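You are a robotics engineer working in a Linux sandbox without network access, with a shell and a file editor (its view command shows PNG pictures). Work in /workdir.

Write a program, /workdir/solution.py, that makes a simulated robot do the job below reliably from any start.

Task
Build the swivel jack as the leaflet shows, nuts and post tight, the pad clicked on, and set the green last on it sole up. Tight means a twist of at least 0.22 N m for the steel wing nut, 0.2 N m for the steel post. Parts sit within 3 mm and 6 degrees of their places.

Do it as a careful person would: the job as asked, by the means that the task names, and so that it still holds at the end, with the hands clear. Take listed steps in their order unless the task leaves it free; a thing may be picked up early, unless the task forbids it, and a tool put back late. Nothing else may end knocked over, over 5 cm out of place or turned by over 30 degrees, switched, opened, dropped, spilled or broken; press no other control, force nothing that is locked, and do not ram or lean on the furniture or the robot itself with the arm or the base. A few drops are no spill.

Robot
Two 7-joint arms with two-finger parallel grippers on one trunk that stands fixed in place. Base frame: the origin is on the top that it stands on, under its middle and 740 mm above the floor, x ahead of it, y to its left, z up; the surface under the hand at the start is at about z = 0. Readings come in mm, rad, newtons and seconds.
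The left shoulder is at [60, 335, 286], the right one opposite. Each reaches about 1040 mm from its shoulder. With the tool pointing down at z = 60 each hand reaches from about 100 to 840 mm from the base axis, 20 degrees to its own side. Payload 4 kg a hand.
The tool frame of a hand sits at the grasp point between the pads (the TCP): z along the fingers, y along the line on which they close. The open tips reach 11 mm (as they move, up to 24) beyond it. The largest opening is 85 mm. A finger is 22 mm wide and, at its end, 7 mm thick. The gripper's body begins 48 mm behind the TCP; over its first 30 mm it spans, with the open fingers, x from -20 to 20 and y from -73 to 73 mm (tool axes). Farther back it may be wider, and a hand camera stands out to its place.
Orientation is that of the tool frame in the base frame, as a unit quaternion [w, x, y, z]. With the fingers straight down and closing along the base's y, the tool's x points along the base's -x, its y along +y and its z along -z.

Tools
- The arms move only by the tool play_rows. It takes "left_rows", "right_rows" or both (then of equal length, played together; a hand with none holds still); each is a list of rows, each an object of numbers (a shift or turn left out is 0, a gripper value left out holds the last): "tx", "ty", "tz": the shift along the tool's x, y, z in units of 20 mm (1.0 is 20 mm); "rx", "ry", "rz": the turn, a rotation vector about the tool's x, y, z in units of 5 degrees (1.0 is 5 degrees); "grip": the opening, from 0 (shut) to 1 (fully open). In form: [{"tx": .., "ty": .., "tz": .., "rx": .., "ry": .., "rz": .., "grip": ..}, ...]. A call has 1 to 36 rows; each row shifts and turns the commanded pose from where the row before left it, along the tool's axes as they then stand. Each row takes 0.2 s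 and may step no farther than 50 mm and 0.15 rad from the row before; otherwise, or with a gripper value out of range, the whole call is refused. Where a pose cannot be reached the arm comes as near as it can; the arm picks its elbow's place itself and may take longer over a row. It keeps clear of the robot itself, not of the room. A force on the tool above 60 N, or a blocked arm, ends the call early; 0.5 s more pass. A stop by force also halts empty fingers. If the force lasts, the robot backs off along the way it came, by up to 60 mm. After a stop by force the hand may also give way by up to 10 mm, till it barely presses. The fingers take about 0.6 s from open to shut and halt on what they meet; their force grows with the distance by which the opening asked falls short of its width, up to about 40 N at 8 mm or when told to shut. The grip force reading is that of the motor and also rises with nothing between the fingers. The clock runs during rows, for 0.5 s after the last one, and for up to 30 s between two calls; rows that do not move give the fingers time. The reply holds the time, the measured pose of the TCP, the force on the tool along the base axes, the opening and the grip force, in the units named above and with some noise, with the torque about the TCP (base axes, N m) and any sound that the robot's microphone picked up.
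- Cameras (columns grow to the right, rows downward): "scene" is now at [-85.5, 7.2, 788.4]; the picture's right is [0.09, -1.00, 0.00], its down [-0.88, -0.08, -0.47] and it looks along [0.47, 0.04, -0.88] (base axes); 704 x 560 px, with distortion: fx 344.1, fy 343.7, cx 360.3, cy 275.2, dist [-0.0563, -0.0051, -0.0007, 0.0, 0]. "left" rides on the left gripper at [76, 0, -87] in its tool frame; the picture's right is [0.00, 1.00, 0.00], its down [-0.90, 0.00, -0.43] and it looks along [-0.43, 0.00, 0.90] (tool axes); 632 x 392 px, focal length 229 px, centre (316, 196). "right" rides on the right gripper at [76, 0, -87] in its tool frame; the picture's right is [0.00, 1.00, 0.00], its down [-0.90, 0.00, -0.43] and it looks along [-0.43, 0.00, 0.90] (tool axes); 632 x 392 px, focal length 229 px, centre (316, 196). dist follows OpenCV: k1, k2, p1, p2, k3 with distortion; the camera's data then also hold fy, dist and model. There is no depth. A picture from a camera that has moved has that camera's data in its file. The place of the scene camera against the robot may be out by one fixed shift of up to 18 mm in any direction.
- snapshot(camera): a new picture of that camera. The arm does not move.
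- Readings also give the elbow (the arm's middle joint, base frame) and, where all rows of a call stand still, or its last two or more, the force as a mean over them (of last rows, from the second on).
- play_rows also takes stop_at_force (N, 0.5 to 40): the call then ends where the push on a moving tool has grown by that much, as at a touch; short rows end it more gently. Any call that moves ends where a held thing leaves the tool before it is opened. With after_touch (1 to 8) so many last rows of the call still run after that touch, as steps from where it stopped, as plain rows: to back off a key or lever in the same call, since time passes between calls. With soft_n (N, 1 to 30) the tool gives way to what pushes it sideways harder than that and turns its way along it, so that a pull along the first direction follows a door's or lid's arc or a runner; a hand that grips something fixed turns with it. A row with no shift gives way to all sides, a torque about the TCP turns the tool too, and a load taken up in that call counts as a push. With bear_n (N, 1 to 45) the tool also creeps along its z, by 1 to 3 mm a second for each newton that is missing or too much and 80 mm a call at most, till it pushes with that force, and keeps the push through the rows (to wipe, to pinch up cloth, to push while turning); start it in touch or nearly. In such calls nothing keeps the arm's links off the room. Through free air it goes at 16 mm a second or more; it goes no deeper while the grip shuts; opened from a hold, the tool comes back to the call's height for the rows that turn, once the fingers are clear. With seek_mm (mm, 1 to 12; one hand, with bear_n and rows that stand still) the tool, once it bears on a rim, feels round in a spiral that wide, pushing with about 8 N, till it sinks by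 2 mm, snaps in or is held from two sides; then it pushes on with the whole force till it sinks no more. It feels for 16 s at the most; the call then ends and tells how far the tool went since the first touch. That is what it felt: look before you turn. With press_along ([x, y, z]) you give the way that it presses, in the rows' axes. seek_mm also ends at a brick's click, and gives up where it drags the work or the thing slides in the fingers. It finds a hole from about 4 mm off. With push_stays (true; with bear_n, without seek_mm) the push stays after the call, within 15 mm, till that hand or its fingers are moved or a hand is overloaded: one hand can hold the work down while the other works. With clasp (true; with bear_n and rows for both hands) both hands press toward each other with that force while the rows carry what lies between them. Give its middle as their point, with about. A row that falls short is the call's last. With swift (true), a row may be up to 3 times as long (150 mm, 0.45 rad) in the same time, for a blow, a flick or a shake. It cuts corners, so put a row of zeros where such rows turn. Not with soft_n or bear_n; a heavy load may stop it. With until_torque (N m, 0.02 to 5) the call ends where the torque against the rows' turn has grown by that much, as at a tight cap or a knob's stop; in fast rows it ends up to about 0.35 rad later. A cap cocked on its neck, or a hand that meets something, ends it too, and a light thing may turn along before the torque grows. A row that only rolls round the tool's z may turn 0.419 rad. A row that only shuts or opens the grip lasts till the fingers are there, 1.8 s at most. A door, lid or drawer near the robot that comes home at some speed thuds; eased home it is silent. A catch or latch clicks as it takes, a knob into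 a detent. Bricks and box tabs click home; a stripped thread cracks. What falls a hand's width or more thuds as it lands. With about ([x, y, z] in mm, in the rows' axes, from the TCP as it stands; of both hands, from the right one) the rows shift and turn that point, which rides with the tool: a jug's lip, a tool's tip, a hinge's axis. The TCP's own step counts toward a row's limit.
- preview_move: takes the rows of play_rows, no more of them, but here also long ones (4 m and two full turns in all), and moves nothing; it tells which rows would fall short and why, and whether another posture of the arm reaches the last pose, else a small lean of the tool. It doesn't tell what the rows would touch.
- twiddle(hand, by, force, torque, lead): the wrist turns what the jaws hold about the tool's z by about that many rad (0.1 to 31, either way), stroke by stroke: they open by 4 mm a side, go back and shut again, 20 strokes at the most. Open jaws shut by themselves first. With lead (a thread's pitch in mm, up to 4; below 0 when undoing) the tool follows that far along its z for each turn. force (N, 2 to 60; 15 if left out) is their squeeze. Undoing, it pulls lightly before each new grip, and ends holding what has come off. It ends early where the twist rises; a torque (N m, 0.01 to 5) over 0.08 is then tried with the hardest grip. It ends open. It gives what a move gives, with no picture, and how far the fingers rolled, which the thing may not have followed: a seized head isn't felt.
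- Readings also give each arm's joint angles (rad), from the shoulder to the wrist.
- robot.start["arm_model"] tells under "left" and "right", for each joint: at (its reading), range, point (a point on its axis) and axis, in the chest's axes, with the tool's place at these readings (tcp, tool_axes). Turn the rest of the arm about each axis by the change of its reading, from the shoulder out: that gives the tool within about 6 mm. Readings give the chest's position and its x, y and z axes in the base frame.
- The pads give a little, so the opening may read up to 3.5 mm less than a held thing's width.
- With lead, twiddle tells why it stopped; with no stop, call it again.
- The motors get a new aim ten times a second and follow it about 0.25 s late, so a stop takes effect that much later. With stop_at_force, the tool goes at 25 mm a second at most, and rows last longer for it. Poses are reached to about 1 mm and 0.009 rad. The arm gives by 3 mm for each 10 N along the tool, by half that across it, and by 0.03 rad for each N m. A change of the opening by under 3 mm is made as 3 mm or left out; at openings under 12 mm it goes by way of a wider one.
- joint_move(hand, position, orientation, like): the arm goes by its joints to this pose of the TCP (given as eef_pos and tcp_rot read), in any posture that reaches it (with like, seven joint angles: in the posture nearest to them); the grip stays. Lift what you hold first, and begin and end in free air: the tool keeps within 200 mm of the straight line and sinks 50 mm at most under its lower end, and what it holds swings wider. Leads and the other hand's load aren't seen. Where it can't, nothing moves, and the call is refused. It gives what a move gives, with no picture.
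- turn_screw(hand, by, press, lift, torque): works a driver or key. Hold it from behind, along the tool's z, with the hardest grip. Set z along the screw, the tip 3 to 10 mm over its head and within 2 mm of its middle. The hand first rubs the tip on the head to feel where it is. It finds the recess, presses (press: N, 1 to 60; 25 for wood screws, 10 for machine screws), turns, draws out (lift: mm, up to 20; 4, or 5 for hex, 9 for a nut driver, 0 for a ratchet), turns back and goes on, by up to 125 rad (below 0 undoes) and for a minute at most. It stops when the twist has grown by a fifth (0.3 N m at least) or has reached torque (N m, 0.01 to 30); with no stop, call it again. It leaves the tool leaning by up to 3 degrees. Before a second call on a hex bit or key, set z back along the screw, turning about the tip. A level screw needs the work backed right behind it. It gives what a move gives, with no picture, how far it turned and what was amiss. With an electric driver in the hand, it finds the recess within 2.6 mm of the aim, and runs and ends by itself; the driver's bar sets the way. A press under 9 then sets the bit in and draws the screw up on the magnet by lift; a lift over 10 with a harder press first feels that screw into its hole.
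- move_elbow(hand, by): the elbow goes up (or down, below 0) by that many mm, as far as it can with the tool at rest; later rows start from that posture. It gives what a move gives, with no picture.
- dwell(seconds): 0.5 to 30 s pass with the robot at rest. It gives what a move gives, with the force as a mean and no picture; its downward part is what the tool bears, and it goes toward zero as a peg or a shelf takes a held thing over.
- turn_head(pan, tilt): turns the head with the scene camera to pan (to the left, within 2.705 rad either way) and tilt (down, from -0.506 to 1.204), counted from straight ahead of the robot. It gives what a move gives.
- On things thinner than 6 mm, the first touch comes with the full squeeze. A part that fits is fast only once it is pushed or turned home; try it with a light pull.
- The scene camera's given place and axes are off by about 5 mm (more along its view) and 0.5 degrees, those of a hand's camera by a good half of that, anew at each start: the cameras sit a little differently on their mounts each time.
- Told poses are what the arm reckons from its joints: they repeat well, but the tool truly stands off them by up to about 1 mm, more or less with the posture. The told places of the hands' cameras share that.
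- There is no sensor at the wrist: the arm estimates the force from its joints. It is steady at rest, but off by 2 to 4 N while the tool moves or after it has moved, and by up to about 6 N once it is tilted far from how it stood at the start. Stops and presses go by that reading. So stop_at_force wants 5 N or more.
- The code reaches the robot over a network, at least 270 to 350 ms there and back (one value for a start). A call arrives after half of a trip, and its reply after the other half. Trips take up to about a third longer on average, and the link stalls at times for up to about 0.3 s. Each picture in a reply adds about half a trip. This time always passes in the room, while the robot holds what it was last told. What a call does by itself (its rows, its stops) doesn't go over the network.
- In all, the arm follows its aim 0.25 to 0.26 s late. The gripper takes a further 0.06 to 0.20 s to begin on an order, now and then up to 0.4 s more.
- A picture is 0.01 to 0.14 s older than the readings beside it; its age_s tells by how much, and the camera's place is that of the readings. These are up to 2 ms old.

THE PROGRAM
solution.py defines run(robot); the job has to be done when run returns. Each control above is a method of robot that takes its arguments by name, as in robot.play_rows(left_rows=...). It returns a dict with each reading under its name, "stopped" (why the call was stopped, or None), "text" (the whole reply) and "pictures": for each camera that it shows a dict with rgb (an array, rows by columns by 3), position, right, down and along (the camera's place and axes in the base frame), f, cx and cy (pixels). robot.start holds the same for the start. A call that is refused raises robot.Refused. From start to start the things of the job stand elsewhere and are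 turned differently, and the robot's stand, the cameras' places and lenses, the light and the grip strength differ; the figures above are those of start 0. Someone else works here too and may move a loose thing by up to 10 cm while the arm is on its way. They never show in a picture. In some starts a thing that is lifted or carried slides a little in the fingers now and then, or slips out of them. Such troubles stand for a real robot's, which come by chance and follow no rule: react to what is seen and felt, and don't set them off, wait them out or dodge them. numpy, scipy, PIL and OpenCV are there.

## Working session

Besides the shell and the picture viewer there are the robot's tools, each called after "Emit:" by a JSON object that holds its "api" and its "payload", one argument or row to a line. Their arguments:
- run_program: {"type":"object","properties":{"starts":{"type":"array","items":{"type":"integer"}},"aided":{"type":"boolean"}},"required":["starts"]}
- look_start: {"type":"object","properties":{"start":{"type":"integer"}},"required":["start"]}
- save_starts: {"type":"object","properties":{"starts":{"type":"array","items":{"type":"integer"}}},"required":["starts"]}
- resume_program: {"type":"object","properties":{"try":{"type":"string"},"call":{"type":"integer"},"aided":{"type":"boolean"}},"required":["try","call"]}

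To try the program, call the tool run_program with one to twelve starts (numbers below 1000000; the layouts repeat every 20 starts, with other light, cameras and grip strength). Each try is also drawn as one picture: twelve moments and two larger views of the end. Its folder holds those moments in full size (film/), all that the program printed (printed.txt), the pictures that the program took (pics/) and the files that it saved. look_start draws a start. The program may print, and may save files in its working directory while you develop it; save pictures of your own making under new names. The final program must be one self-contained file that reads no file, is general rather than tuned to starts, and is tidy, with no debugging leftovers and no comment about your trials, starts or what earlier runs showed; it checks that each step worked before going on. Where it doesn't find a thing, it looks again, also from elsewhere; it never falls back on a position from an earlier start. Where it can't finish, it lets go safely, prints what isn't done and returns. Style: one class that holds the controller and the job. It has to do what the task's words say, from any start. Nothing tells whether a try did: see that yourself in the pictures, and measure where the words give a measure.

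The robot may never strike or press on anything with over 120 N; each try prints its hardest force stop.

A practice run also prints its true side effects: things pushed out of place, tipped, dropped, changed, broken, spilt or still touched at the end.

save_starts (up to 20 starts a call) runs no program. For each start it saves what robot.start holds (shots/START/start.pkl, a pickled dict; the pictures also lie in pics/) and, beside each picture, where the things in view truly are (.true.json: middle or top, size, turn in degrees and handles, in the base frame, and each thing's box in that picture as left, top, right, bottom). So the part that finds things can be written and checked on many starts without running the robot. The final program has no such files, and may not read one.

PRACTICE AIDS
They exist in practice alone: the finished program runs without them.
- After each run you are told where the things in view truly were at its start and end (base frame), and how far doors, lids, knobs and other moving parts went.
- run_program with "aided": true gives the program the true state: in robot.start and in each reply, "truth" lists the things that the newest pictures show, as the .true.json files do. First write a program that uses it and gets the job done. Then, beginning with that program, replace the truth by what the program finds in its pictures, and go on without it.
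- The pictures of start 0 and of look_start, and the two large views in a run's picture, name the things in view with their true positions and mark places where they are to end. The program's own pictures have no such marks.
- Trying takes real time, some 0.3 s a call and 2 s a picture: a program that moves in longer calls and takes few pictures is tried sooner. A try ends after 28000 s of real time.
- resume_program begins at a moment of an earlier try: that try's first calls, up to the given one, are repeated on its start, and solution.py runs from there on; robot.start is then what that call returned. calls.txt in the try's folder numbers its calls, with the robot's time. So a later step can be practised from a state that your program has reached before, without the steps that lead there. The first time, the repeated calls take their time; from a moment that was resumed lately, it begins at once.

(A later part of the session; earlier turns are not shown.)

```bash
cd /workdir && sed -n 285,472p src/i_put.py
```

```text
                break
            close = thread.depth < 3
            left = self.wind(hand, thread, left, 5 if close else 23, until_torque=0.4 if close else 0.7)
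            if self.gripping(hand) and (left > 10 or self.reading["stopped"]):
                left, thread.depth = left - 4 + self.wind(hand, thread, 4, 2), 0
                if self.gripping(hand) and self.twist(hand) > TIGHT:
                    return True
                self.set_opening(hand, 0)
            if not self.gripping(hand):
                break
        self.let_go(hand, 50)
        return False

    def press_hub(self, arm, hand, T):
        """Pushes the swivel arm's hub down the spindle, on which it tends to cock, with a fingertip on each side."""
        top = pose(apply(T, (-4, 0, 14 + finger_tip(21))), upright(self.aimed[hand])[:3, :3])
        self.set_opening(hand, 21)
        self.lower(hand, top, 28, -3, 12)
        for options in ({}, dict(seek_mm=3), dict(seek_mm=5)):
            if self.height_over(hand, top) > 1.5:
                self.press(hand, 25, **options)
        down = self.height_over(hand, top) < 1.5
        self.glide(hand, shifted(top, 60 * UP), 15)
        self.set_opening(hand, FULLY_OPEN)
        return down and self.seated(arm, hand, T)

    def line_up(self, hand, T):
        """Squeezes the pad together with the equally wide saddle under it from two sides, which centres it."""
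        at = pose(apply(T, (0, 0, finger_tip(36) - 3)), upright(self.aimed[hand])[:3, :3])
        self.set_opening(hand, 62)
        if not self.glide(hand, at, 5, stop_at_force=9):
            for turn in (0, np.copysign(90, winding(hand, at))):
                self.follow(hand, rolled(at, turn))
                self.set_opening(hand, 0)
                self.set_opening(hand, 62)
        self.rise(hand, 45)

    def click_on(self, pad, hand, T):
        """Presses the pad onto its peg with the shut fingertips, harder and harder until it is heard to snap."""
        height = 0
        for again in (False, True, True):
            if self.snapped:
                break
            if again:
                self.line_up(hand, T)
            top = pose(apply(T, (0, 0, 12 + finger_tip(0))), upright(self.aimed[hand])[:3, :3])
            self.set_opening(hand, 0)
            self.lower(hand, top, 9, -4, 7)
            height = self.height_over(hand, top)
            for force in (15, 28, 45) if abs(height) < 2.5 else ():
                if not self.snapped:
                    self.press(hand, force)
                if not self.snapped and force == 45:
                    self.rise(hand, -2.5, 1)
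            self.glide(hand, shifted(top, 50 * UP), 15)
            self.set_opening(hand, 50)
        return abs(height) < 2.5 and self.seated(pad, hand, T)

    def hub_bare(self, view):
        """Whether the swivel arm's paint shows where the collar should lie."""
        ring = apply(self.bed.T, turned((12, 58), x=SPINDLE))
        return (sampled(view.colours, project(view, ring)[0], cv2.INTER_NEAREST) == TEAL).mean() > 0.5

    def lock_arm(self, pin, hand, T):
        """Takes the index pin from above and swings the arm with it, until it sinks into the block's middle hole."""
        built = {thing.name: thing for thing in self.built()}
        arm, collar = built["swivel arm"], built.get("collar")
        home, knob = pose((SPINDLE, 0, 36)), pose((INDEX - SPINDLE, 0, 42 + finger_tip(18)))
        grips = [(either, knob @ pointing_down(yaw)) for either in HANDS for yaw in (0, 180)]
        grips.sort(key=lambda pair: strain_at(pair[0], arm.T @ pair[1]) + overwound(pair[0], arm.T @ pair[1])
                   + 0.5 * (pair[0] != hand))
        pin.T = T
        for hand, grip in grips[:1] + grips:
            self.make_way(hand)
            if not self.travel(hand, shifted(arm.T @ grip, 55 * UP), [shifted(arm.T @ grip, -16 * UP)], FULLY_OPEN):
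                continue
            view = self.look(hand)
            self.refit_bed(view)
            if self.knows(collar) and self.hub_bare(view):  # a jolt that throws the collar off also lifts the hub
                self.forget(collar)
                self.press_hub(arm, hand, arm.T)
                continue
            self.refit(view, arm)
            swivel = yaw_between(self.bed.T, arm.T)
            arc = [self.bed.T @ home @ spin(turn) @ grip for turn in np.linspace(swivel, 0, 2 + int(abs(swivel) / 3))]
            goal = shifted(arc[-1], -16 * UP)
            self.follow(hand, between(self.aimed[hand], arc[0], 5), 45, stop_at_force=9)
            self.set_opening(hand, 0)
            if self.width(hand) > 10:
                self.follow(hand, arc[1:] + between(arc[-1], goal, 2), stop_at_force=9)
                if self.height_over(hand, goal) > 8:
                    self.press(hand, 10, seek_mm=3)
            elif abs(swivel) < 4:  # it has dropped in by itself, and the fingers bring it to the middle of its play
                self.set_opening(hand, 45)
                self.glide(hand, shifted(goal, 2 * UP), 3, stop_at_force=9)
                self.set_opening(hand, 0)
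                self.glide(hand, goal, 1, stop_at_force=9)
            found = self.width(hand) > 10
            self.set_opening(hand, 45)
            self.rise(hand, 70)
            if self.seated(pin, hand, self.bed.T @ pose((INDEX, 0, 20))):
                arm.built, arm.on_bed = True, home
                self.move_bed(self.bed.T)
                return True
            if not found:
                break
        return False

    def let_go(self, hand, rise):
        thing = self.held[hand]
        if thing:
            thing.T = self.settled(thing.shape, self.levelled(thing.shape, self.tool(hand) @ thing.in_hand))
            thing.hand, thing.views, self.held[hand] = None, [], None
            self.set_opening(hand, thing.width + (5 if finger_under(self.aimed[hand]) else 9))
        if finger_under(self.aimed[hand]):
            self.glide(hand, drawn_up(self.aimed[hand], 45), 4)
        self.rise(hand, rise)

    def lift(self, hand, by):
        """Lifts what the hand holds, or lets go of it if it turns out to be stuck fast."""
        start = self.aimed[hand]
        if self.glide(hand, shifted(start, by * UP), 5, stop_at_force=14):
            if self.holding(hand) and self.height_over(hand, start) < 10:
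                self.glide(hand, start, 5)
                self.let_go(hand, 30)
            self.rise(hand, by, 5)

    def seated(self, thing, hand, T):
        """Looks, if need be from another side, whether the thing sits at T, and if so counts it as built."""
        shape, thing.on_bed, least = thing.shape, inverse(self.bed.T) @ T, 0.24 if thing.name == "washer" else 0.17
        for again in (False, True):
            view = self.look_at(hand, T[:3, 3], distance=200 + shape.radius) if again else self.look(hand)
            if view is not None:
                thing.built = True
                self.refit_bed(view)
                self.refit(view, thing)
                support = edge_support(shape, thing.T, [view], self.obstacles(thing))
                thing.built = support > least and shows_colour(shape, thing.T, view)
                if thing.built:
                    return True
        return False

    def complete(self, hand, place, goal):
        """Fixes the held thing in its place, lets go and checks it. If that fails, the hand may still hold it."""
        thing = self.held[hand]
        seat = goal @ thing.in_hand
        if not place.fix(hand, place, goal):
            self.lift(hand, place.entry + 15)
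            return False
        turn = spin(yaw_between(goal, self.tool(hand)))
        self.let_go(hand, place.entry - place.drop + 45)
        return not place.on or place.finish(thing, hand, pose(seat[:3, 3], (turn @ seat)[:3, :3]))

    def deliver(self, hand, seat, place):
        """Takes the held thing to the place and puts it there, from another side if the first does not serve."""
        thing = self.held[hand]
        for _ in range(place.tries):
            goal = self.aim(hand, place, seat)
            if goal is not None:
                seat = goal @ thing.in_hand
                if slant_of(goal) > place.slant + 5:
                    break
                if self.complete(hand, place, goal):
                    return True
                if place.fine:
                    break
            if not self.holding(hand):
                break
            grip = inverse(thing.in_hand)
            self.shun(hand, seat @ grip)
            seat = (self.landing(hand, thing, place, grip, thing.width, self.tool(hand)) or (0, seat))[1]
        return False

    def perch(self, hand, thing, place):
        """Looks for the thing anywhere on the shaft or thread of its place. Returns its pose, or None."""
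        shape, landing = thing.shape, self.landing(hand, thing, place, thing.grip, thing.width, self.tool(hand))
        self.make_way(hand)
        if not landing or not self.travel(hand, self.hover(hand, landing[1] @ thing.grip, place.entry + 40),
                                          opening=thing.width + 18):
            return None
        view = self.look(hand)
        self.refit_bed(view)
        place.on.T = self.bed.T @ getattr(place.on, "on_bed", np.eye(4))
        others, yaws = self.obstacles(), range(0, place.keyed or shape.period or 1, 360 if place.keyed else 10)
        poses = [shifted(place.seats()[0] @ spin(yaw), z * UP) for yaw in yaws for z in range(0, place.entry + 3, 2)]
        poses = sorted(poses, key=lambda T: -edge_support(shape, T, [view], others))[:4]
        poses = [fit(shape, T, [view], (0.5, 0.5, 1.5, 3, 3, 5), (3, 2, 2), others) for T in poses]
        T = max(poses, key=lambda T: edge_support(shape, T, [view], others))
```

```bash
cd /workdir && cat src/g_class.py
```

```text
class JackBuilder:
    """The controller for both arms, and the job. A step that cannot be done raises RuntimeError."""

    def __init__(self, robot):
        self.robot, self.reading = robot, robot.start
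        self.mount = {camera: np.eye(4) for camera in (*HANDS, "scene")}
        self.wood = {}
        self.fixtures = [(TRUNK, np.eye(4))]
        self.bed, self.things = None, []
        self.held = dict.fromkeys(HANDS)
        self.aimed = {hand: self.tool(hand) for hand in HANDS}
        self.lost = {name: [] for name in KINDS}
        self.shunned, self.empty, self.snapped = [], [], False

    # ------------------------------------------------------------ readings and moves

    def tool(self, hand):
        turn = Rotation.from_quat(np.roll(self.reading[hand + "_tcp_rot"], -1))
        return pose(self.reading[hand + "_eef_pos"], turn.as_matrix())

    def width(self, hand):
        return self.reading[hand + "_gripper_width"]

    def force(self, hand):
        return np.array(self.reading[hand + "_wrist_force"])

    def call(self, control, **arguments):
        """Runs a control of the robot; returns why it was stopped or refused, if it was."""
        try:
            self.reading = getattr(self.robot, control)(**arguments)
        except self.robot.Refused as refusal:
            return f"refused: {refusal}"
        if "hand" in arguments:
            self.aimed[arguments["hand"]] = self.tool(arguments["hand"])
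        self.snapped |= "snap" in str(self.reading.get("heard"))
        return self.reading["stopped"]

    def follow(self, hand, way, opening=None, **options):
        """Moves the tool through the poses and keeps track of the commanded one, on which rows build."""
        for first in range(0, len(way), 36):
            leg = [self.aimed[hand], *way[first:first + 36]]
            rows = rows_through(leg)
            if opening is not None:
                rows[0]["grip"] = float(np.clip(opening / FULLY_OPEN, 0, 1))
            stopped = self.call("play_rows", **{hand + "_rows": rows}, **options)
            stopped = stopped or "out of reach" in self.reading["text"] and "out of reach"
            now = self.tool(hand)
            if stopped and "on the row's line" in stopped:
                self.aimed[hand] = min((T for A, B in zip(leg, leg[1:]) for T in between(A, B, 0.2, 0.5)),
                                       key=lambda T: sum(gap(T, now)))
            elif "bear_n" in options and not stopped:
                drawn = now if "seek_mm" in options else leg[-1]
                self.aimed[hand] = shifted(drawn, ((now - drawn)[2, 3] - GIVE * self.force(hand)[2]) * UP)
            elif stopped or max(gap(leg[-1], now)) > 25:
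                self.aimed[hand] = now
            else:
                free = not options and max(gap(leg[0], leg[-1])) > 8
                self.aimed[hand] = part_way(leg[-1], now, 0.4 * free)
            if stopped:
                if "left the tool" in stopped:
                    self.holding(hand)
                return stopped
        return None

    def glide(self, hand, goal, step=20.0, **options):
        return self.follow(hand, between(self.aimed[hand], goal, step), **options)

    def rise(self, hand, by, step=20.0):
        return self.glide(hand, shifted(self.aimed[hand], by * UP), step)

    def set_opening(self, hand, width):
        self.follow(hand, [self.aimed[hand]], width)

    def obstacles(self, *but):
        return self.fixtures + [(thing.shape, thing.T) for thing in self.things
                                if thing.hand is None and not any(thing is other for other in but)]

    def room(self, hand, T, enough):
        """The clearance of the hand, with what it holds, if it stood at T."""
        others, thing, other = self.obstacles(), self.held[hand], partner(hand)
        others.append((hand_shape(self.width(other)), self.tool(other)))
        if self.held[other]:
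            others.append((self.held[other].shape, self.tool(other) @ self.held[other].in_hand))
        least = clearance(hand_shape(self.width(hand)), T, others, enough)
        return min(least, clearance(thing.shape, T @ thing.in_hand, others, enough)) if thing else least

    def routes(self, hand, goal):
        """Clear ways to the goal, the lowest first."""
        start, heavy = self.aimed[hand], self.held[hand] and self.held[hand].shape.radius > 100
        at_ends = min(self.room(hand, T, 30) for T in (start, goal))
        at_ends = min(at_ends - 1, 0.7 * at_ends)
        heights = 0, *max(start[2, 3], goal[2, 3]) + np.array([0, 35, 70, 120, 180, 250])
        for erect, height, detour in product((True, False), heights, (0, 130)):
            way = course(hand, start, goal, height, detour, (25.0, 5.0) if heavy else (45.0, 8.0), erect)
            if stays_in_reach(hand, way) and all(self.room(hand, T, 21) >= min(20, at_ends + min(
                    np.linalg.norm((T - end)[:2, 3]) for end in (start, goal)) / 8) for T in way[1:]):
                yield way

    def in_reach(self, hand, way):
        """Whether the arm, from its present posture, follows the whole way."""
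        stride = -(-len(way) // 36)
        rows = rows_through([*way[:-1:stride], way[-1]])
        try:
            return "every row is in reach" in self.robot.preview_move(**{hand + "_rows": rows})["text"]
        except self.robot.Refused:
            return False

    def go(self, hand, goal, then=(), opening=None):
        for way in islice(self.routes(hand, goal), 3):
            if self.in_reach(hand, [*way, goal, *then]):
                return not self.follow(hand, way[1:] or way, opening) and self.arrive(hand, goal)
        return False

    def arrive(self, hand, goal):
        """Makes up for what the rows of a long way have fallen short of the goal."""
        if 4 < max(gap(self.tool(hand), goal)) < 15:
            self.aimed[hand] = self.tool(hand)
            self.glide(hand, goal)
        return max(gap(self.tool(hand), goal)) < 5

    def travel(self, hand, goal, then=(), opening=None):
        """Goes through free air to the goal, in a posture that also reaches the poses `then`."""
        self.untwist(hand, 2.3)
        self.raise_elbow(hand)
        return (self.go(hand, goal, then, opening) or self.unroll(hand) and self.go(hand, goal, then, opening)
                or self.untwist(hand, 1.4) and self.go(hand, goal, then, opening))

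    def unroll(self, hand):
        """Turns a wrist that is near the end of its roll back toward the middle."""
        roll = self.reading[hand + "_joint angles"][6] * (1 if hand == "left" else -1)
        way = rolled(self.aimed[hand], -75 * np.sign(roll), 15)
        return abs(roll) > 2.2 and all(self.room(hand, T, 11) > 10 for T in way) and not self.follow(hand, way)

    def raise_elbow(self, hand, beyond=80):
        """Lifts an elbow that has swung far to the side."""
        way = unit(wrist_of(self.tool(hand)) - SHOULDERS[hand])
        elbow = self.reading[hand + "_elbow"] - SHOULDERS[hand]
        out = elbow - elbow @ way * way
        sunk = np.linalg.norm(out) * np.hypot(*way[:2]) - out[2]
        if sunk > beyond:
            self.call("move_elbow", hand=hand, by=min(float(sunk), 400.0))

    def untwist(self, hand, beyond):
        """Brings an arm whose shoulder or wrist is wound up beyond that angle back into its plain posture.

        The joints are moved where the upper arm is nearly upright and the wrist nearly straight.
        """
        joints = self.reading[hand + "_joint angles"]
        if max(abs(joints[0]), abs(joints[2]), abs(joints[4]) + 0.7 * (joints[5] < 0)) < beyond:
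            return False
        T = parked(hand, 550, 330, -42)
        if not any(self.go(hand, S) for S in (T, *refuges(hand))):
            return False
        joints, strain = postures(hand, T)
        return not self.call("joint_move", hand=hand, position=T[:3, 3].tolist(), like=joints[strain.argmin()].tolist(),
                             orientation=np.roll(Rotation.from_matrix(T[:3, :3]).as_quat(), 1).tolist())

    def park(self, hand):
        if gap(self.tool(hand), parked(hand))[0] > 30 and any(self.travel(hand, T) for T in refuges(hand)):
            if self.untwist(hand, 1.8):
                self.go(hand, parked(hand))
            self.raise_elbow(hand, 10)

    def make_way(self, hand):
        self.park(partner(hand))

    # ------------------------------------------------------------ looking

    def view_of(self, camera, picture):
        rgb, centre = np.ascontiguousarray(picture["rgb"]), np.array([picture["cx"], picture["cy"]]) - 0.5
        axes = np.column_stack([picture["right"], picture["down"], picture["along"]])
        told = pose(picture["position"], Rotation.from_matrix(axes).as_matrix())
        if "dist" in picture:
            lens = np.array([[picture["f"], 0, centre[0]], [0, picture["f"], centre[1]], [0, 0, 1]])
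            rgb = cv2.undistort(rgb, lens, np.array(picture["dist"], float))
        view = Record(told=told, T=told @ self.mount[camera], f=picture["f"], centre=centre, chroma=chroma(rgb),
                      tones=cv2.GaussianBlur(np.sqrt(rgb.astype(np.float32) / 255), (0, 0), 0.6), promise=0.0)
        fingers = np.zeros(rgb.shape[:2], np.uint8)
        if camera in HANDS:
            paint(fingers, hand_shape(self.width(camera)).in_view, self.tool(camera), view, value=1)
        view.free = cv2.dilate(fingers, np.ones((5, 5), np.uint8)) == 0
        view.plates = view.bare = np.zeros_like(view.free)
        if camera not in self.wood:
            self.wood[camera] = wood_tint(view)
        view.colours = colours_of(view.chroma - self.wood[camera])
        return view

    def look(self, camera):
        return self.view_of(camera, self.robot.snapshot(camera=camera)["pictures"][camera])

    def look_at(self, hand, point, yaws=None, distance=270.0, leans=FROM_ABOVE):
        """A view of the point from one of these sides, or None if the hand gets to none."""
        now = yaw_between(pointing_down(0), self.tool(hand))
        options = []
        for (i, yaw), (k, lean) in product(enumerate(yaws or now + np.array([0, 30, -30, 60, -60, 100, -100, 180])),
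                                           enumerate(leans)):
            T = viewing(point, yaw, lean, distance)
            awkward = 9 * (abs(winding(hand, T)) > 155) + max(0, -20 - wrist_of(T)[0]) / 10
            options.append((strain_at(hand, T) + 0.3 * i + 0.3 * k + awkward, T))
        options = [T for cost, T in sorted(options, key=lambda option: option[0])
                   if cost < np.inf and self.room(hand, T, 25) >= 25]
        for T in options[:3]:
            if self.travel(hand, T, opening=None if self.held[hand] else FULLY_OPEN):
                return self.look(hand)
        return None

    def pinpoint(self, hand, shape, T, view, others):
        """The shape's pose near T in this view, and the camera's own share in it.

        That share turns with the hand, so a second view after a quarter turn tells it from the true place.
        """
        start, first, slack = self.aimed[hand], self.tool(hand), (2, 2, 0.01, 0.01, 0.01, 0.01)
        T = fit(shape, T, [view], slack, (4, 3, 2, 2), others())
        sides = [twisted(start, 0, turn * UP, T[:3, 3]) for turn in (90, -90)]
        if not any(self.go(hand, side) for side in sorted(sides, key=lambda side: abs(winding(hand, side)))):
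            return T, np.zeros(3)
        second = fit(shape, T, [self.look(hand)], slack, (4, 3, 2, 2), others())
        turn = spin(yaw_between(first, self.tool(hand)))[:2, :2]
        share = np.r_[np.linalg.solve(np.eye(2) - turn, (T - second)[:2, 3]), 0]
        self.go(hand, start)
        return T, share * (np.linalg.norm(share) < 3.5)

    def floor_under(self, points, margin=0.0, sunk=False):
        """The height of the bench, the board or whatever else bears at each point. The swivel arm has room under it."""
        level = np.zeros(len(points))
        plates = [(thing.shape, thing.T) for thing in self.built() if thing.name in PLATES]
        for shape, T in plates + self.fixtures[1:3 if sunk else 4]:
            piece = shape.solids[0]
            local = apply(inverse(T), points) * (1, 1, 0) + piece.corners.mean(0) * UP
            under = (points[:, 2] < T[2, 3]) & (shape is KINDS["swivel arm"])
            bears = (distance_to(piece, local) < margin) & ~under
            level = np.maximum(level, bears * (T[2, 3] + piece.corners[:, 2].max()))
        return level

    def settled(self, shape, T, spread=1.0):
        """T lowered or raised until the shape, or that share of its spread, rests on what is under it."""
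        middle = apply(T, shape.middle)
        points = middle + (apply(T, shape.skin) - middle) * (spread, spread, 1)
        in_holder = shape is KINDS["brass pin"] and tilt_of(T) < 10
        return shifted(T, (self.floor_under(points, -2.5, in_holder) - points[:, 2]).max() * UP)

    def likeness(self, shape, T, views, others):
        """How well colour and edges in the views speak for the shape at T, from 0 to 1."""
        colour = [colour_match(shape, T, view, evidence_of(view, shape.colour, others), 1)[0] for view in views]
        return np.mean(colour) * edge_support(shape, T, views, others) if views else 0.0

    def showing(self, shape, T, views, others, count=3):
        """The nearest of the views that show most of the shape."""
        points = apply(T, shape.skin[::7])
        scored = [(np.linalg.norm(view.T[:3, 3] - T[:3, 3]) / share ** 2, view) for view in views
                  for share in [unhidden(view, points, others).mean()] if share > 0.45]
        return [view for _, view in sorted(scored, key=lambda pair: pair[0])[:count]]

    def measure(self, shape, T, views, others, thorough=False):
        """The likeness and the pose of a loose part near T: flat on its floor, or else leaning."""
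        flat, others = T, in_the_way(shape, T, views, others)
        for reaches in ((6, 4), (3, 2, 2)):
            flat = self.settled(shape, self.levelled(shape, flat))
            flat = fit(shape, flat, views, (9, 9, 0.1, 0.1, 0.1, 20), reaches, others)
        found = [((0.9 if tumbled(shape, flat) else 1.1) * self.likeness(shape, flat, views, others), flat)]
        if len(views) > 1 or shape.radius > 50:
            starts = [T]
            if thorough:
                body, leans = apply(flat, shape.body), np.array([28, 58]) * min(1, 50 / shape.radius)
                starts += [self.settled(shape, twisted(flat, 0, spin(way)[:3, 0] * lean, body))
                           for way in range(0, 360, 90) for lean in leans]
            for start in starts:
                leaning = fit(shape, start, views, (9, 9, 6, 20, 20, 20), (7, 5, 4, 3, 2, 2), others)
                resting, level = self.settled(shape, leaning), self.levelled(shape, leaning)
                turned_over = shape.twin and gap(level, flat)[1] > 60
                if gap(resting, leaning)[0] < 3.5 and gap(level, leaning)[1] > 4 and not turned_over:
                    found.append((self.likeness(shape, leaning, views, others), resting))
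        return max(found, key=lambda pair: pair[0])

    @staticmethod
    def levelled(shape, T):
        """T tipped into the nearest way in which the shape rests on a flat floor."""
        own = [pose(turn=rest)[2, :3] for rest in (*shape.rests, shape.twin or UPRIGHT)] + [-UP] * shape.reversible
        ups = [T[:3, :3] @ up for up in own]
        if not shape.period:
            ups = [up[2] * T[:3, 2] + abs(up[0]) * unit(UP - T[2, 2] * T[:3, 2]) for up in own]
        elif shape.period == 180:
            ups += [T[:3, :3] @ (up * (-1, -1, 1)) for up in own]
        return twisted(T, 0, tip_over(max(ups, key=lambda up: up[2]), UP), apply(T, shape.middle))

    def guesses(self, shape, view, evidence, pixel):
        """The likeliest poses of the shape over a patch of its colour, for each way in which it may rest."""
        best, raised = [], self.floor_under(on_level(view, [pixel], 70))[0]
        for rest in shape.rests:
            span, found = shape.period if rest in (UPRIGHT, UPSIDE_DOWN) else 180 if shape.reversible else 360, []
            for yaw, z in product(range(0, max(span, 1), 20 if shape.radius < 40 else 10), {0, raised * (raised > 40)}):
                T = spin(yaw) @ pose(z * UP, rest)
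                for _ in range(2):
                    centre = apply(T, shape.body)
                    T = self.settled(shape, shifted(T, on_level(view, pixel, centre[2]) - centre), 0.4)
                centre = apply(T, shape.body)
                at, depth = project(view, centre)
                score, shift = colour_match(shape, T, view, evidence, int(min(shape.radius, 30) * view.f / depth))
                found.append((score, shifted(T, on_level(view, at + shift, centre[2]) - centre)))
            found.sort(key=lambda pair: -pair[0])
            best += [(score - 0.1 * k, T) for k, (score, T) in enumerate(found[:2]) if score > 0.3]
        return [T for score, T in best if score > max(score for score, _ in best) - 0.2]

    def candidates(self, names, views, others):
        """Likely poses of parts of one colour, best first, as (likeness in one view, name, pose)."""
        patches, tried, found = [], [], []
        for view in views:
            evidence = evidence_of(view, KINDS[names[0]].colour, others)
            for pixel, area in blobs(view, evidence):
                at = on_level(view, pixel, 20)
                if 50 < area < 30000 and (np.abs(at[:2] - (300, 110)) < (360, 640)).all():
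                    patches.append((np.linalg.norm(at - view.T[:3, 3]) / area ** 0.25, at, area, pixel, view, evidence))
        for _, at, area, pixel, view, evidence in sorted(patches, key=lambda patch: patch[0]):
            if sum(np.linalg.norm(at - earlier) < 25 for earlier in tried) < 2:
                tried.append(at)
                for name in dict.fromkeys(names):
                    shape = KINDS[name]
                    for T in self.guesses(shape, view, evidence, pixel) if 0.1 < area / shape.radius ** 2 < 7 else ():
                        T = fit(shape, T, [view], (9, 9, 0.1, 0.1, 0.1, 20), (5, 3, 2))
                        score = colour_match(shape, T, view, evidence, 1)[0] * edge_support(shape, T, [view], others)
                        found.append((score * (0.5 if tumbled(shape, T) else 1), name, T))
        return sorted(found, key=lambda entry: -entry[0])

    def bar(self, shape, at, strictness):
        """The likeness that a part needs to count as seen there.

        Shadows on the bed, the print on the board's tag and the robot's own feet look like steel.
        A spot where the fingers got nothing is suspect.
        """
        local = apply(inverse(self.bed.T), at)[:2]
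        deceptive = ((np.abs(local) < (125, 70)).all() or shape.radius < 35 and (np.abs(local - TAG) < (62, 16)).all()
                     or min(distance_to(piece, at) for piece in TRUNK.solids) < 15)
        misses = sum(np.linalg.norm(at - spot) < 25 for spot in self.empty)
        return strictness * (shape.least + 0.1 * (shape.colour == GREY and deceptive)) + 0.06 * misses

    def spot(self, names, views, strictness=1.0):
        """Adds the named parts to the known things wherever the views show them."""
        for colour in (GREEN, TEAL, RED, GOLD, GREY):
            wanted, others, patches = [name for name in names if KINDS[name].colour == colour], self.obstacles(), []
            for score, name, T in self.candidates(wanted, views, others) if wanted else ():
                shape, at = KINDS[name], apply(T, KINDS[name].middle)
                rivals = [patch for patch in patches if np.linalg.norm(patch.at - at) < 20 + shape.radius / 3]
                seen = self.showing(shape, T, views, others) if score > shape.least / 3 else []
                if seen and len(rivals) < 4 and not any(patch.score > max(0.4, 1.5 * score) for patch in rivals):
                    score, T = self.measure(shape, T, seen, others)
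                    patches.append(Record(name=name, shape=shape, T=T, at=at, views=seen, score=score))
            for patch in sorted(patches, key=lambda patch: -patch.score):
                taken = any(distance_to(piece, apply(inverse(thing.T), patch.at)) < 5 for thing in self.things
                            if thing.hand is None and not thing.built for piece in thing.shape.solids)
                if patch.name in wanted and patch.score > patch.shape.least / 3 and not taken:
                    if patch.score < 0.35:
                        patch.score, patch.T = self.measure(patch.shape, patch.T, patch.views, others, True)
                    if patch.score > self.bar(patch.shape, patch.at, strictness):
                        wanted.remove(patch.name)
                        self.things = [thing for thing in self.things if thing.name != patch.name or thing.score]
                        self.things.append(Record(**vars(patch), hand=None, built=False))

    def built(self):
        return [thing for thing in self.things if thing.built]

    def missing(self):
        known = [thing.name for thing in self.things if thing.score]
        return [name for name in KINDS for _ in range(1 + (name in PAIRS) - known.count(name))]

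    def find_bed(self, view):
        """The bed's pose from the patch of its size and colour, or None."""
        evidence, found = evidence_of(view, GREY, ()), [(0.12, None)]
        for pixel, area in blobs(view, evidence):
            if 15000 < area < 70000:
                middle = on_level(view, pixel, BED_LEVEL + 10) - 10 * UP
                turns = [shifted(spin(yaw), middle) for yaw in range(0, 180, 10)]
                T = max(turns, key=lambda T: colour_match(BED, T, view, evidence)[0])
                for end in (0, 180):
                    T = fit(BED, T @ spin(end), [view], (30, 30, 0.1, 0.1, 0.1, 10), (12, 8, 5, 3, 2))
                    label = project(view, apply(T, [(x, -58, 10) for x in range(50, 112, 4)]))[0]
                    shine = sampled(view.tones, label).mean()
                    found.append((self.likeness(BED, T, [view], ()) + 0.2 * (shine - 0.7), T))
        return max(found, key=lambda pair: pair[0])[1]

    def set_out(self, T):
        """Lays out the bed and what stands around it."""
        self.bed = Record(name="bed", shape=BED, T=T, score=1.0, hand=None, built=True)
        self.things = [self.bed]
        board = pose(T[:3, 3] + (BOARD_TOP - BED_LEVEL) * UP, (0, 0, heading(T[:3, 0])))
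        self.fixtures = [(TRUNK, np.eye(4))] + [(shape, board) for shape in (BOARD, RACK, HOLDER, LEAFLET, FLANNEL)]
```

```bash
cd /workdir && cat src/e_arm.py; cat src/k_build.py
```

```text
# ---------------------------------------------------------------- the arms and hands

SHOULDERS = {"left": np.array([60.0, 335.0, 286.0]), "right": np.array([60.0, -335.0, 286.0])}
UPPER_ARM, FOREARM, WRIST = 420.8, 314.4, 309.5
JOINT_RANGE = np.array([[-3.05, -2.19, -3.05, 0.04, -3.05, -2.04, -3.05], [3.05, 2.19, 3.05, 2.53, 3.05, 2.04, 3.05]])
CAMERA = np.array([76.0, 0.0, -87.0])
FULLY_OPEN = 85.0
GIVE = 0.3  # mm per newton along the tool
LEANS = [0] + [side * lean for lean in (12, 24, 36, 43, 50, 66, 78, 90, 102, 114, 126) for side in (1, -1)]
FROM_ABOVE, FROM_BEFORE, FROM_BEHIND = (-20, 0, -35, 15), (-55, -45), (25, 15)  # the hand's leans for a view


def partner(hand):
    return "right" if hand == "left" else "left"


def finger_tip(width):
    """How far the tips reach beyond the TCP at this opening."""
    return np.sqrt(57.15 ** 2 - (width / 2 - 5.8) ** 2) - 32.8


@lru_cache(maxsize=None)
def hand_model(width):
    half, tip, knuckle = width / 2, finger_tip(width), 65 + width / 8.5
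    finger = [(half, tip), (half + 7, tip), (half + 13, tip - 30), (half, tip - 38)]
    links = [(half + 3, tip - 38), (half + 16, tip - 28), (half + 35, tip - 40), (knuckle, -57), (knuckle, -85),
             (12, -85), (12, -60)]
    pieces = [[(x, side * y, z) for y, z in outline for x in (-thick, thick)]
              for outline, thick in ((finger, 11), (links, 20)) for side in (-1, 1)]
    pieces += [np.vstack([box((-20, 20), (-42, 42), (-47,)), turned((42, -66), (42, -160), sides=12)]),
               turned((50, -160), (50, -360), sides=12), box((44, 102), (-19, 19), (-130, -72)),
               box((-60, -30), (-28, 28), (-118, -68)), box((30, 85), (-49, 49), (-162, -124))]
    shape = model([(GREY, piece) for piece in pieces], step=9)
    shape.in_view = Record(solids=shape.solids[:5], corners=shape.corners)
    return shape


def hand_shape(width):
    return hand_model(int(np.clip(round(width), 0, FULLY_OPEN)))


def wrist_of(T):
    return T[:3, 3] - WRIST * T[:3, 2]


def euler_pairs(M):
    """Both z-y-z angle triples of each rotation."""
    a, c = np.arctan2(M[:, 1, 2], M[:, 0, 2]), np.arctan2(M[:, 2, 1], -M[:, 2, 0])
    b = np.arccos(np.clip(M[:, 2, 2], -1, 1))
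    both = np.stack([np.c_[a, b, c], np.c_[a + np.pi, -b, c + np.pi]], 1)
    return (both + np.pi) % (2 * np.pi) - np.pi


def postures(hand, T):
    """Joint angles that put the tool at T, each with a strain that grows toward limits and a low elbow.

    The wrist may not pass over or behind its shoulder, for a way round the shoulder would wind the arm up for good.
    """
    span = wrist_of(T) - SHOULDERS[hand]
    length = np.linalg.norm(span)
    if not 252 < length < UPPER_ARM + FOREARM - 12 or max(span[0], abs(span[1])) < 90:
        return np.zeros((1, 7)), np.array([np.inf])
    way, swivel = span / length, np.radians(np.arange(-60.0, 61, 15))[:, None]
    along = (UPPER_ARM ** 2 - FOREARM ** 2 + length ** 2) / (2 * length)
    high = unit(UP - way * way[2])
    out = np.cos(swivel) * high + np.sin(swivel) * np.cross(way, high)
    elbow = way * along + np.sqrt(UPPER_ARM ** 2 - along ** 2) * out
    upper, fore, hinge = elbow / UPPER_ARM, (span - elbow) / FOREARM, np.cross(out, way)
    first, second = (np.stack([np.cross(hinge, link), hinge, link], -1) for link in (upper, fore))
    joints = np.zeros((len(swivel), 2, 2, 7))
    joints[..., :3] = euler_pairs(first)[:, :, None]
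    joints[..., 3] = np.arccos(upper[0] @ fore[0])
    joints[..., 4:] = euler_pairs(second.transpose(0, 2, 1) @ (T[:3, :3] * (-1, -1, 1)))[:, None]
    side = 1 if hand == "left" else -1
    joints = joints.reshape(-1, 7) * (-side, 1, side, 1, side, 1, side)
    room = np.minimum(joints - JOINT_RANGE[0], JOINT_RANGE[1] - joints)
    strain = (10 * np.maximum(0, 0.5 - room - 0.25 * np.eye(7)[3]) ** 2).sum(1) + np.repeat(swivel ** 2, 4)
    strain += 2 * np.maximum(0, np.abs(joints[:, [2, 4]]) - 1.4).sum(1) + max(0, length - 620) / 70
    return joints, np.where(room.min(1) > 0.03, strain, np.inf)


def strain_at(hand, *poses):
    return max(postures(hand, T)[1].min() for T in poses)


def stays_in_reach(hand, way):
    """Whether the way has a posture at its end and, from the first pose that has one, all along."""
    reached = [strain_at(hand, T) < np.inf for T in way]
    return reached[-1] and reached == sorted(reached)


def wrapped(angle):
    return (angle + 180) % 360 - 180


def yaw_between(A, B):
    """The turn about the vertical that brings A nearest to B."""
    R = B[:3, :3] @ A[:3, :3].T
    return np.degrees(np.arctan2(R[1, 0] - R[0, 1], R[0, 0] + R[1, 1]))


def bearing(hand, T):
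    return heading(wrist_of(T) - SHOULDERS[hand])


def winding(hand, T):
    """About how far the wrist is rolled from the middle of its range, where the camera faces outward."""
    return wrapped(yaw_between(pointing_down(180), T) - bearing(hand, T))


def overwound(hand, T):
    return max(0, abs(winding(hand, T)) - 140) / 15


def crosswise(hand, T):
    """A cost for reaching across the body close to the head."""
    return max(0, abs(bearing(hand, T)) - 70) / 6 * (wrist_of(T)[1] * SHOULDERS[hand][1] < 0)


def between(A, B, step=45.0, turn_step=8.0, yaw=None, count=None):
    """Poses from A (left out) to B on a straight line, turning by `yaw` about the vertical on the way."""
    yaw = yaw_between(A, B) if yaw is None else yaw
    rest, shift = turn_between(spin(yaw) @ A, B), B[:3, 3] - A[:3, 3]
    count = count or max(1, np.ceil(max(np.linalg.norm(shift) / step, (abs(yaw) + np.linalg.norm(rest)) / turn_step)))
    return [pose(A[:3, 3] + t * shift, (spin(t * yaw) @ A @ pose(turn=t * rest))[:3, :3])
            for t in np.arange(1, count + 1) / count]


def unwound(hand, A, B):
    """The turn about the vertical from A to B that keeps the wrist within its range."""
    short = yaw_between(A, B)
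    roll = winding(hand, B) - winding(hand, A) + wrapped(bearing(hand, B) - bearing(hand, A))
    return short + 360 * round((roll - short) / 360)


def upright(T):
    return twisted(T, 0, tip_over(T[:3, 2], -UP), T[:3, 3])


def finger_under(T):
    """Whether the tool leans so that one finger is under what it holds."""
    return abs(T[2, 1]) > 0.6


def drawn_up(T, by):
    """The tool moved up by that much, at first in the plane of its fingers so that they slip off what they flank."""
    return shifted(T, min(by, 45) * unit(UP - T[2, 1] * T[:3, 1]) + max(0, by - 45) * UP)


def course(hand, start, goal, height=0.0, detour=0.0, pace=(45.0, 8.0), erect=True):
    """A way up to the height, across with a detour round the shoulder, and down again.

    Far moves are best made erect, so that the wrist can't flip.
    """
    high = [shifted(T, max(0, height - T[2, 3]) * UP) for T in (start, goal)]
    far, turn = gap(start, goal)
    level = [upright(T) if erect and slant_of(T) > 25 and (far > 150 or turn > 30) else T for T in high]
    first, last = ((T[:3, 3] - SHOULDERS[hand]) * (1, 1, 0) for T in (start, goal))
    halfway, outward = (first + last) / 2, unit(unit(first) + unit(last) + (0.4, 0, 0))
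    bulge = (np.linalg.norm(halfway) + detour) * outward - halfway
    middle = [shifted(between(*level, yaw=unwound(hand, *level), count=2)[0], bulge)] * (detour > 0)
    corners, way = [start, high[0], level[0], *middle, level[1], high[1], goal], [start]
    for A, B in zip(corners, corners[1:]):
        if max(gap(A, B)) > 0.01:
            way += between(A, B, *pace, unwound(hand, A, B))
    return way


def rolled(T, angle, step=23.0):
    """Poses that roll the tool about its own z, clockwise as seen from behind."""
    count = np.ceil(abs(angle) / step)
    return [T @ spin(angle * i / count) for i in np.arange(1, count + 1)]


def part_way(A, B, share):
    return A @ pose(share * (inverse(A) @ B)[:3, 3], share * turn_between(A, B))


def rows_through(poses):
    """The rows of play_rows that lead from the first pose through the others."""
    steps = [np.r_[(inverse(A) @ B)[:3, 3] / 20, turn_between(A, B) / 5] for A, B in zip(poses, poses[1:])]
    return [dict(zip(("tx", "ty", "tz", "rx", "ry", "rz"), step.round(5).tolist())) for step in steps]


def parked(hand, reach=410, height=290, lean=0, aside=48):
    outward = spin(aside if hand == "left" else -aside)
    return shifted(outward @ pose((reach, 0, height)) @ pointing_down(180, lean), SHOULDERS[hand] * (1, 1, 0))


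def refuges(hand):
    return [parked(hand), parked(hand, aside=20), parked(hand, aside=-5)]


def viewing(point, yaw, lean, distance):
    """The tool's pose from which its camera sees the point well clear of the fingers."""
    T = pointing_down(yaw, lean)
    return shifted(T, point - apply(T, CAMERA + distance * unit(np.array([-0.25, 0.0, 1.0]))))


    def meeting_place(self):
        """In the air between the arms, with the last on its side and its sole toward the right hand."""
        seats = [pose((450, y, 300), (-90, 0, 0)) @ spin(yaw) @ pose((45, 0, -55))
                 for y in (90, 20, 160) for yaw in (0, 180)]
        return self.place(lambda: seats, keyed=360, drop=50, slant=180)

    def hand_over(self, plan, place):
        """Passes the last to the other hand, which takes it by the sole. Returns the seat for that grip, or None."""
        giver, taker, thing = plan.hand, partner(plan.hand), self.held[plan.hand]
        if not self.travel(giver, plan.seat @ inverse(thing.in_hand)) or not self.holding(giver):
            return None
        views = [self.look(giver)]
        T = fit(thing.shape, self.tool(giver) @ thing.in_hand, views, (3, 3, 3, 3, 3, 3), (8, 6, 4, 3, 2))
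        options = []
        for yaw in (0, 180):
            grip = pose((-28, 0, 14), (0, 0, yaw))
            landing = self.landing(taker, thing, place, grip, WAIST, T @ grip)
            if landing:
                options.append((landing[0] + strain_at(taker, T @ grip) + overwound(taker, T @ grip), grip, landing[1]))
        if not options:
            return None
        _, grip, seat = min(options, key=lambda option: option[0])
        if not self.travel(taker, T @ grip @ pose((0, 0, -80)), [T @ grip], FULLY_OPEN):
            return None
        T = fit(thing.shape, T, [*views, self.look(taker)], (3, 3, 3, 3, 3, 3), (8, 6, 4, 3, 2))
        self.glide(taker, T @ grip, 5, stop_at_force=10)
        self.set_opening(taker, 0)
        if abs(self.width(taker) - WAIST) > 8:
            self.set_opening(taker, FULLY_OPEN)
            self.glide(taker, self.aimed[taker] @ pose((0, 0, -80)))
            return None
        self.held[giver] = None
        self.note_held(taker, thing, inverse(self.tool(taker)) @ T, self.look(taker))
        self.set_opening(giver, FULLY_OPEN)
        self.glide(giver, self.aimed[giver] @ pose((0, 0, -70)))
        if not self.holding(taker):
            return None
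        T = fit(thing.shape, T, [self.look(giver)], (3, 3, 0.7, 1.5, 1.5, 1.5), (8, 6, 4, 3, 2), axes=T[:3, :3])
        self.note_held(taker, thing, inverse(self.tool(taker)) @ T, self.look(taker))
        self.park(giver)
        return seat

    def sight_last(self, hand, place, goal):
        """The last hides the jack from its own hand's camera, so the other hand looks at both from two sides."""
        last, pin, views = self.held[hand], place.on, []
        for yaws in ([45, 55, 65], [95, 85, 105]):
            view = self.look_at(partner(hand), apply(pin.T, (0, 0, 70)), yaws, 240, (-70, -55))
            if view and self.refit_bed(view):
                self.refit(view, pin)
                view.pin = pin.T
                views.append(view)
            elif view:
                self.find_bed_again(partner(hand))
        self.make_way(hand)
        for view in views:
            view.T = shifted(view.T, (pin.T - view.pin)[:3, 3])
        shape, tool, sole = last.shape, self.tool(hand), self.look(hand)
        others = [*self.obstacles(), (hand_shape(WAIST).in_view, tool)]
        poses = [fit(shape, tool @ pose(turn=(0, pivot, 0)) @ last.in_hand, [*views, sole], (5, 1, 5, 1, 8, 1),
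                     (10, 7, 5, 4, 3, 2, 2), others, tool[:3, :3]) for pivot in (0, 6, -6, 12, -12, 20, -20)]
        T = max(poses, key=lambda T: edge_support(shape, T, views, others))
        T = fit(shape, T, views, (2, 2, 0.3, 0.01, 0.01, 0.01), (3, 2, 2), others)
        seen = edge_support(shape, T, views, others) > 0.2
        if seen:
            last.in_hand = inverse(tool) @ T
        return seen

    def rests_on_jack(self, last, hand, T):
        """Looks whether the last has stayed as it was set. It is not touched again once it has been let go."""
        view = self.look_at(hand, apply(T, last.shape.middle), distance=300) or self.look(hand)
        last.T = fit(last.shape, T, [view], (3, 3, 1.5, 1.5, 1.5, 3), (8, 6, 4, 3, 2))
        if max(gap(last.T, T)) > 6 or self.likeness(last.shape, last.T, [view], ()) < last.shape.least:
            raise RuntimeError("the last was not seen to sit on the jack")
        last.built, last.on_bed = True, inverse(self.bed.T) @ last.T
        return True

    def set_last(self, place):
        for _ in range(5):
            thing, plan = self.fetch("last", self.meeting_place())
            seat = self.hand_over(plan, place)
            if seat is not None and self.deliver(partner(plan.hand), seat, place):
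                return thing
        raise RuntimeError("the last could not be set on the jack")

    def build(self):
        """The leaflet's steps, in its order."""
        self.survey()
        bed, screwed = self.bed, dict(slant=1, sweep=180, drop=7.5, fine=True, fix=self.screw_on)
        self.fit_part("index block", self.place_on(bed, INDEX, 0, 10, 12, keyed=180))
        foot = self.fit_part("spindle foot", self.place_on(bed, SPINDLE, 0, 10, 24, keyed=180))
        studs = [self.thread_tip(bed, SPINDLE, y, STUD_TOP) for y in (-STUD, STUD)]
        for stud in studs:
            self.fit_part("washer", self.place_on(stud, 0, 0, 20, 13, drop=6.5, fine=True, fix=self.start_in))
        for stud in studs:
            self.fit_part("wing nut", self.place_on(stud, 0, 0, 24, 9, **screwed))
        self.fit_part("bearing ring", self.place_on(foot, 0, 0, 28, 39))
        arm = self.fit_part("swivel arm", self.place_on(foot, 0, 0, 36, 31, keyed=360, nearly=6.5, tries=4,
                                                        fix=self.ease_on, finish=self.press_hub))
        over_hub = self.place_on(foot, 0, 0, 50, 17)
        collar = self.fit_part("collar", over_hub)
        self.fit_part("index pin", self.place_on(arm, INDEX - SPINDLE, 0, 20, 30, drop=20, fix=self.start_in,
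                                                 finish=self.lock_arm))
        if not self.knows(collar):
            self.fit_part("collar", over_hub)
        post = self.fit_part("post", self.place_on(self.thread_tip(foot, 0, 0, SPINDLE_TOP), 0, 0, 58, 8, **screwed))
        pin = self.fit_part("brass pin", self.place_on(post, 0, 0, 72, 14, fine=True))
        for name, z in (("sleeve", 50), ("spacer", 108), ("spacer", 118), ("saddle", 128)):
            saddle = self.fit_part(name, self.place_on(arm, ROD - SPINDLE, 0, z, 138 - z))
        self.fit_part("pad", self.place_on(saddle, 0, 0, 144, 6, fine=True, finish=self.click_on))
        sole_up = pose((-LAST_HOLE, 0, LAST_HEIGHT), (180, 0, 0))
        self.set_last(self.place_on(pin, 0, 0, 86, 28, sole_up, keyed=360, nearly=11, tries=10,
                                    sight=self.sight_last, fix=self.ease_on, finish=self.rests_on_jack))

    def work(self):
        """Does the job as far as it can, says what is left of it, and clears the hands."""
        try:
            self.build()
            print("The jack is built and the last sits on it.")
            if not self.snapped:
                print("The pad was pressed down, but not heard to click.")
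        except Exception as trouble:
            built = [thing.name for thing in self.built()]
            left = [name for name in KINDS if built.count(name) < 1 + (name in PAIRS)]
            print(f"Stopped because {trouble}. Not fitted: {', '.join(left)}.")
        for hand in HANDS:
            self.put_down(hand)
            self.park(hand)
```

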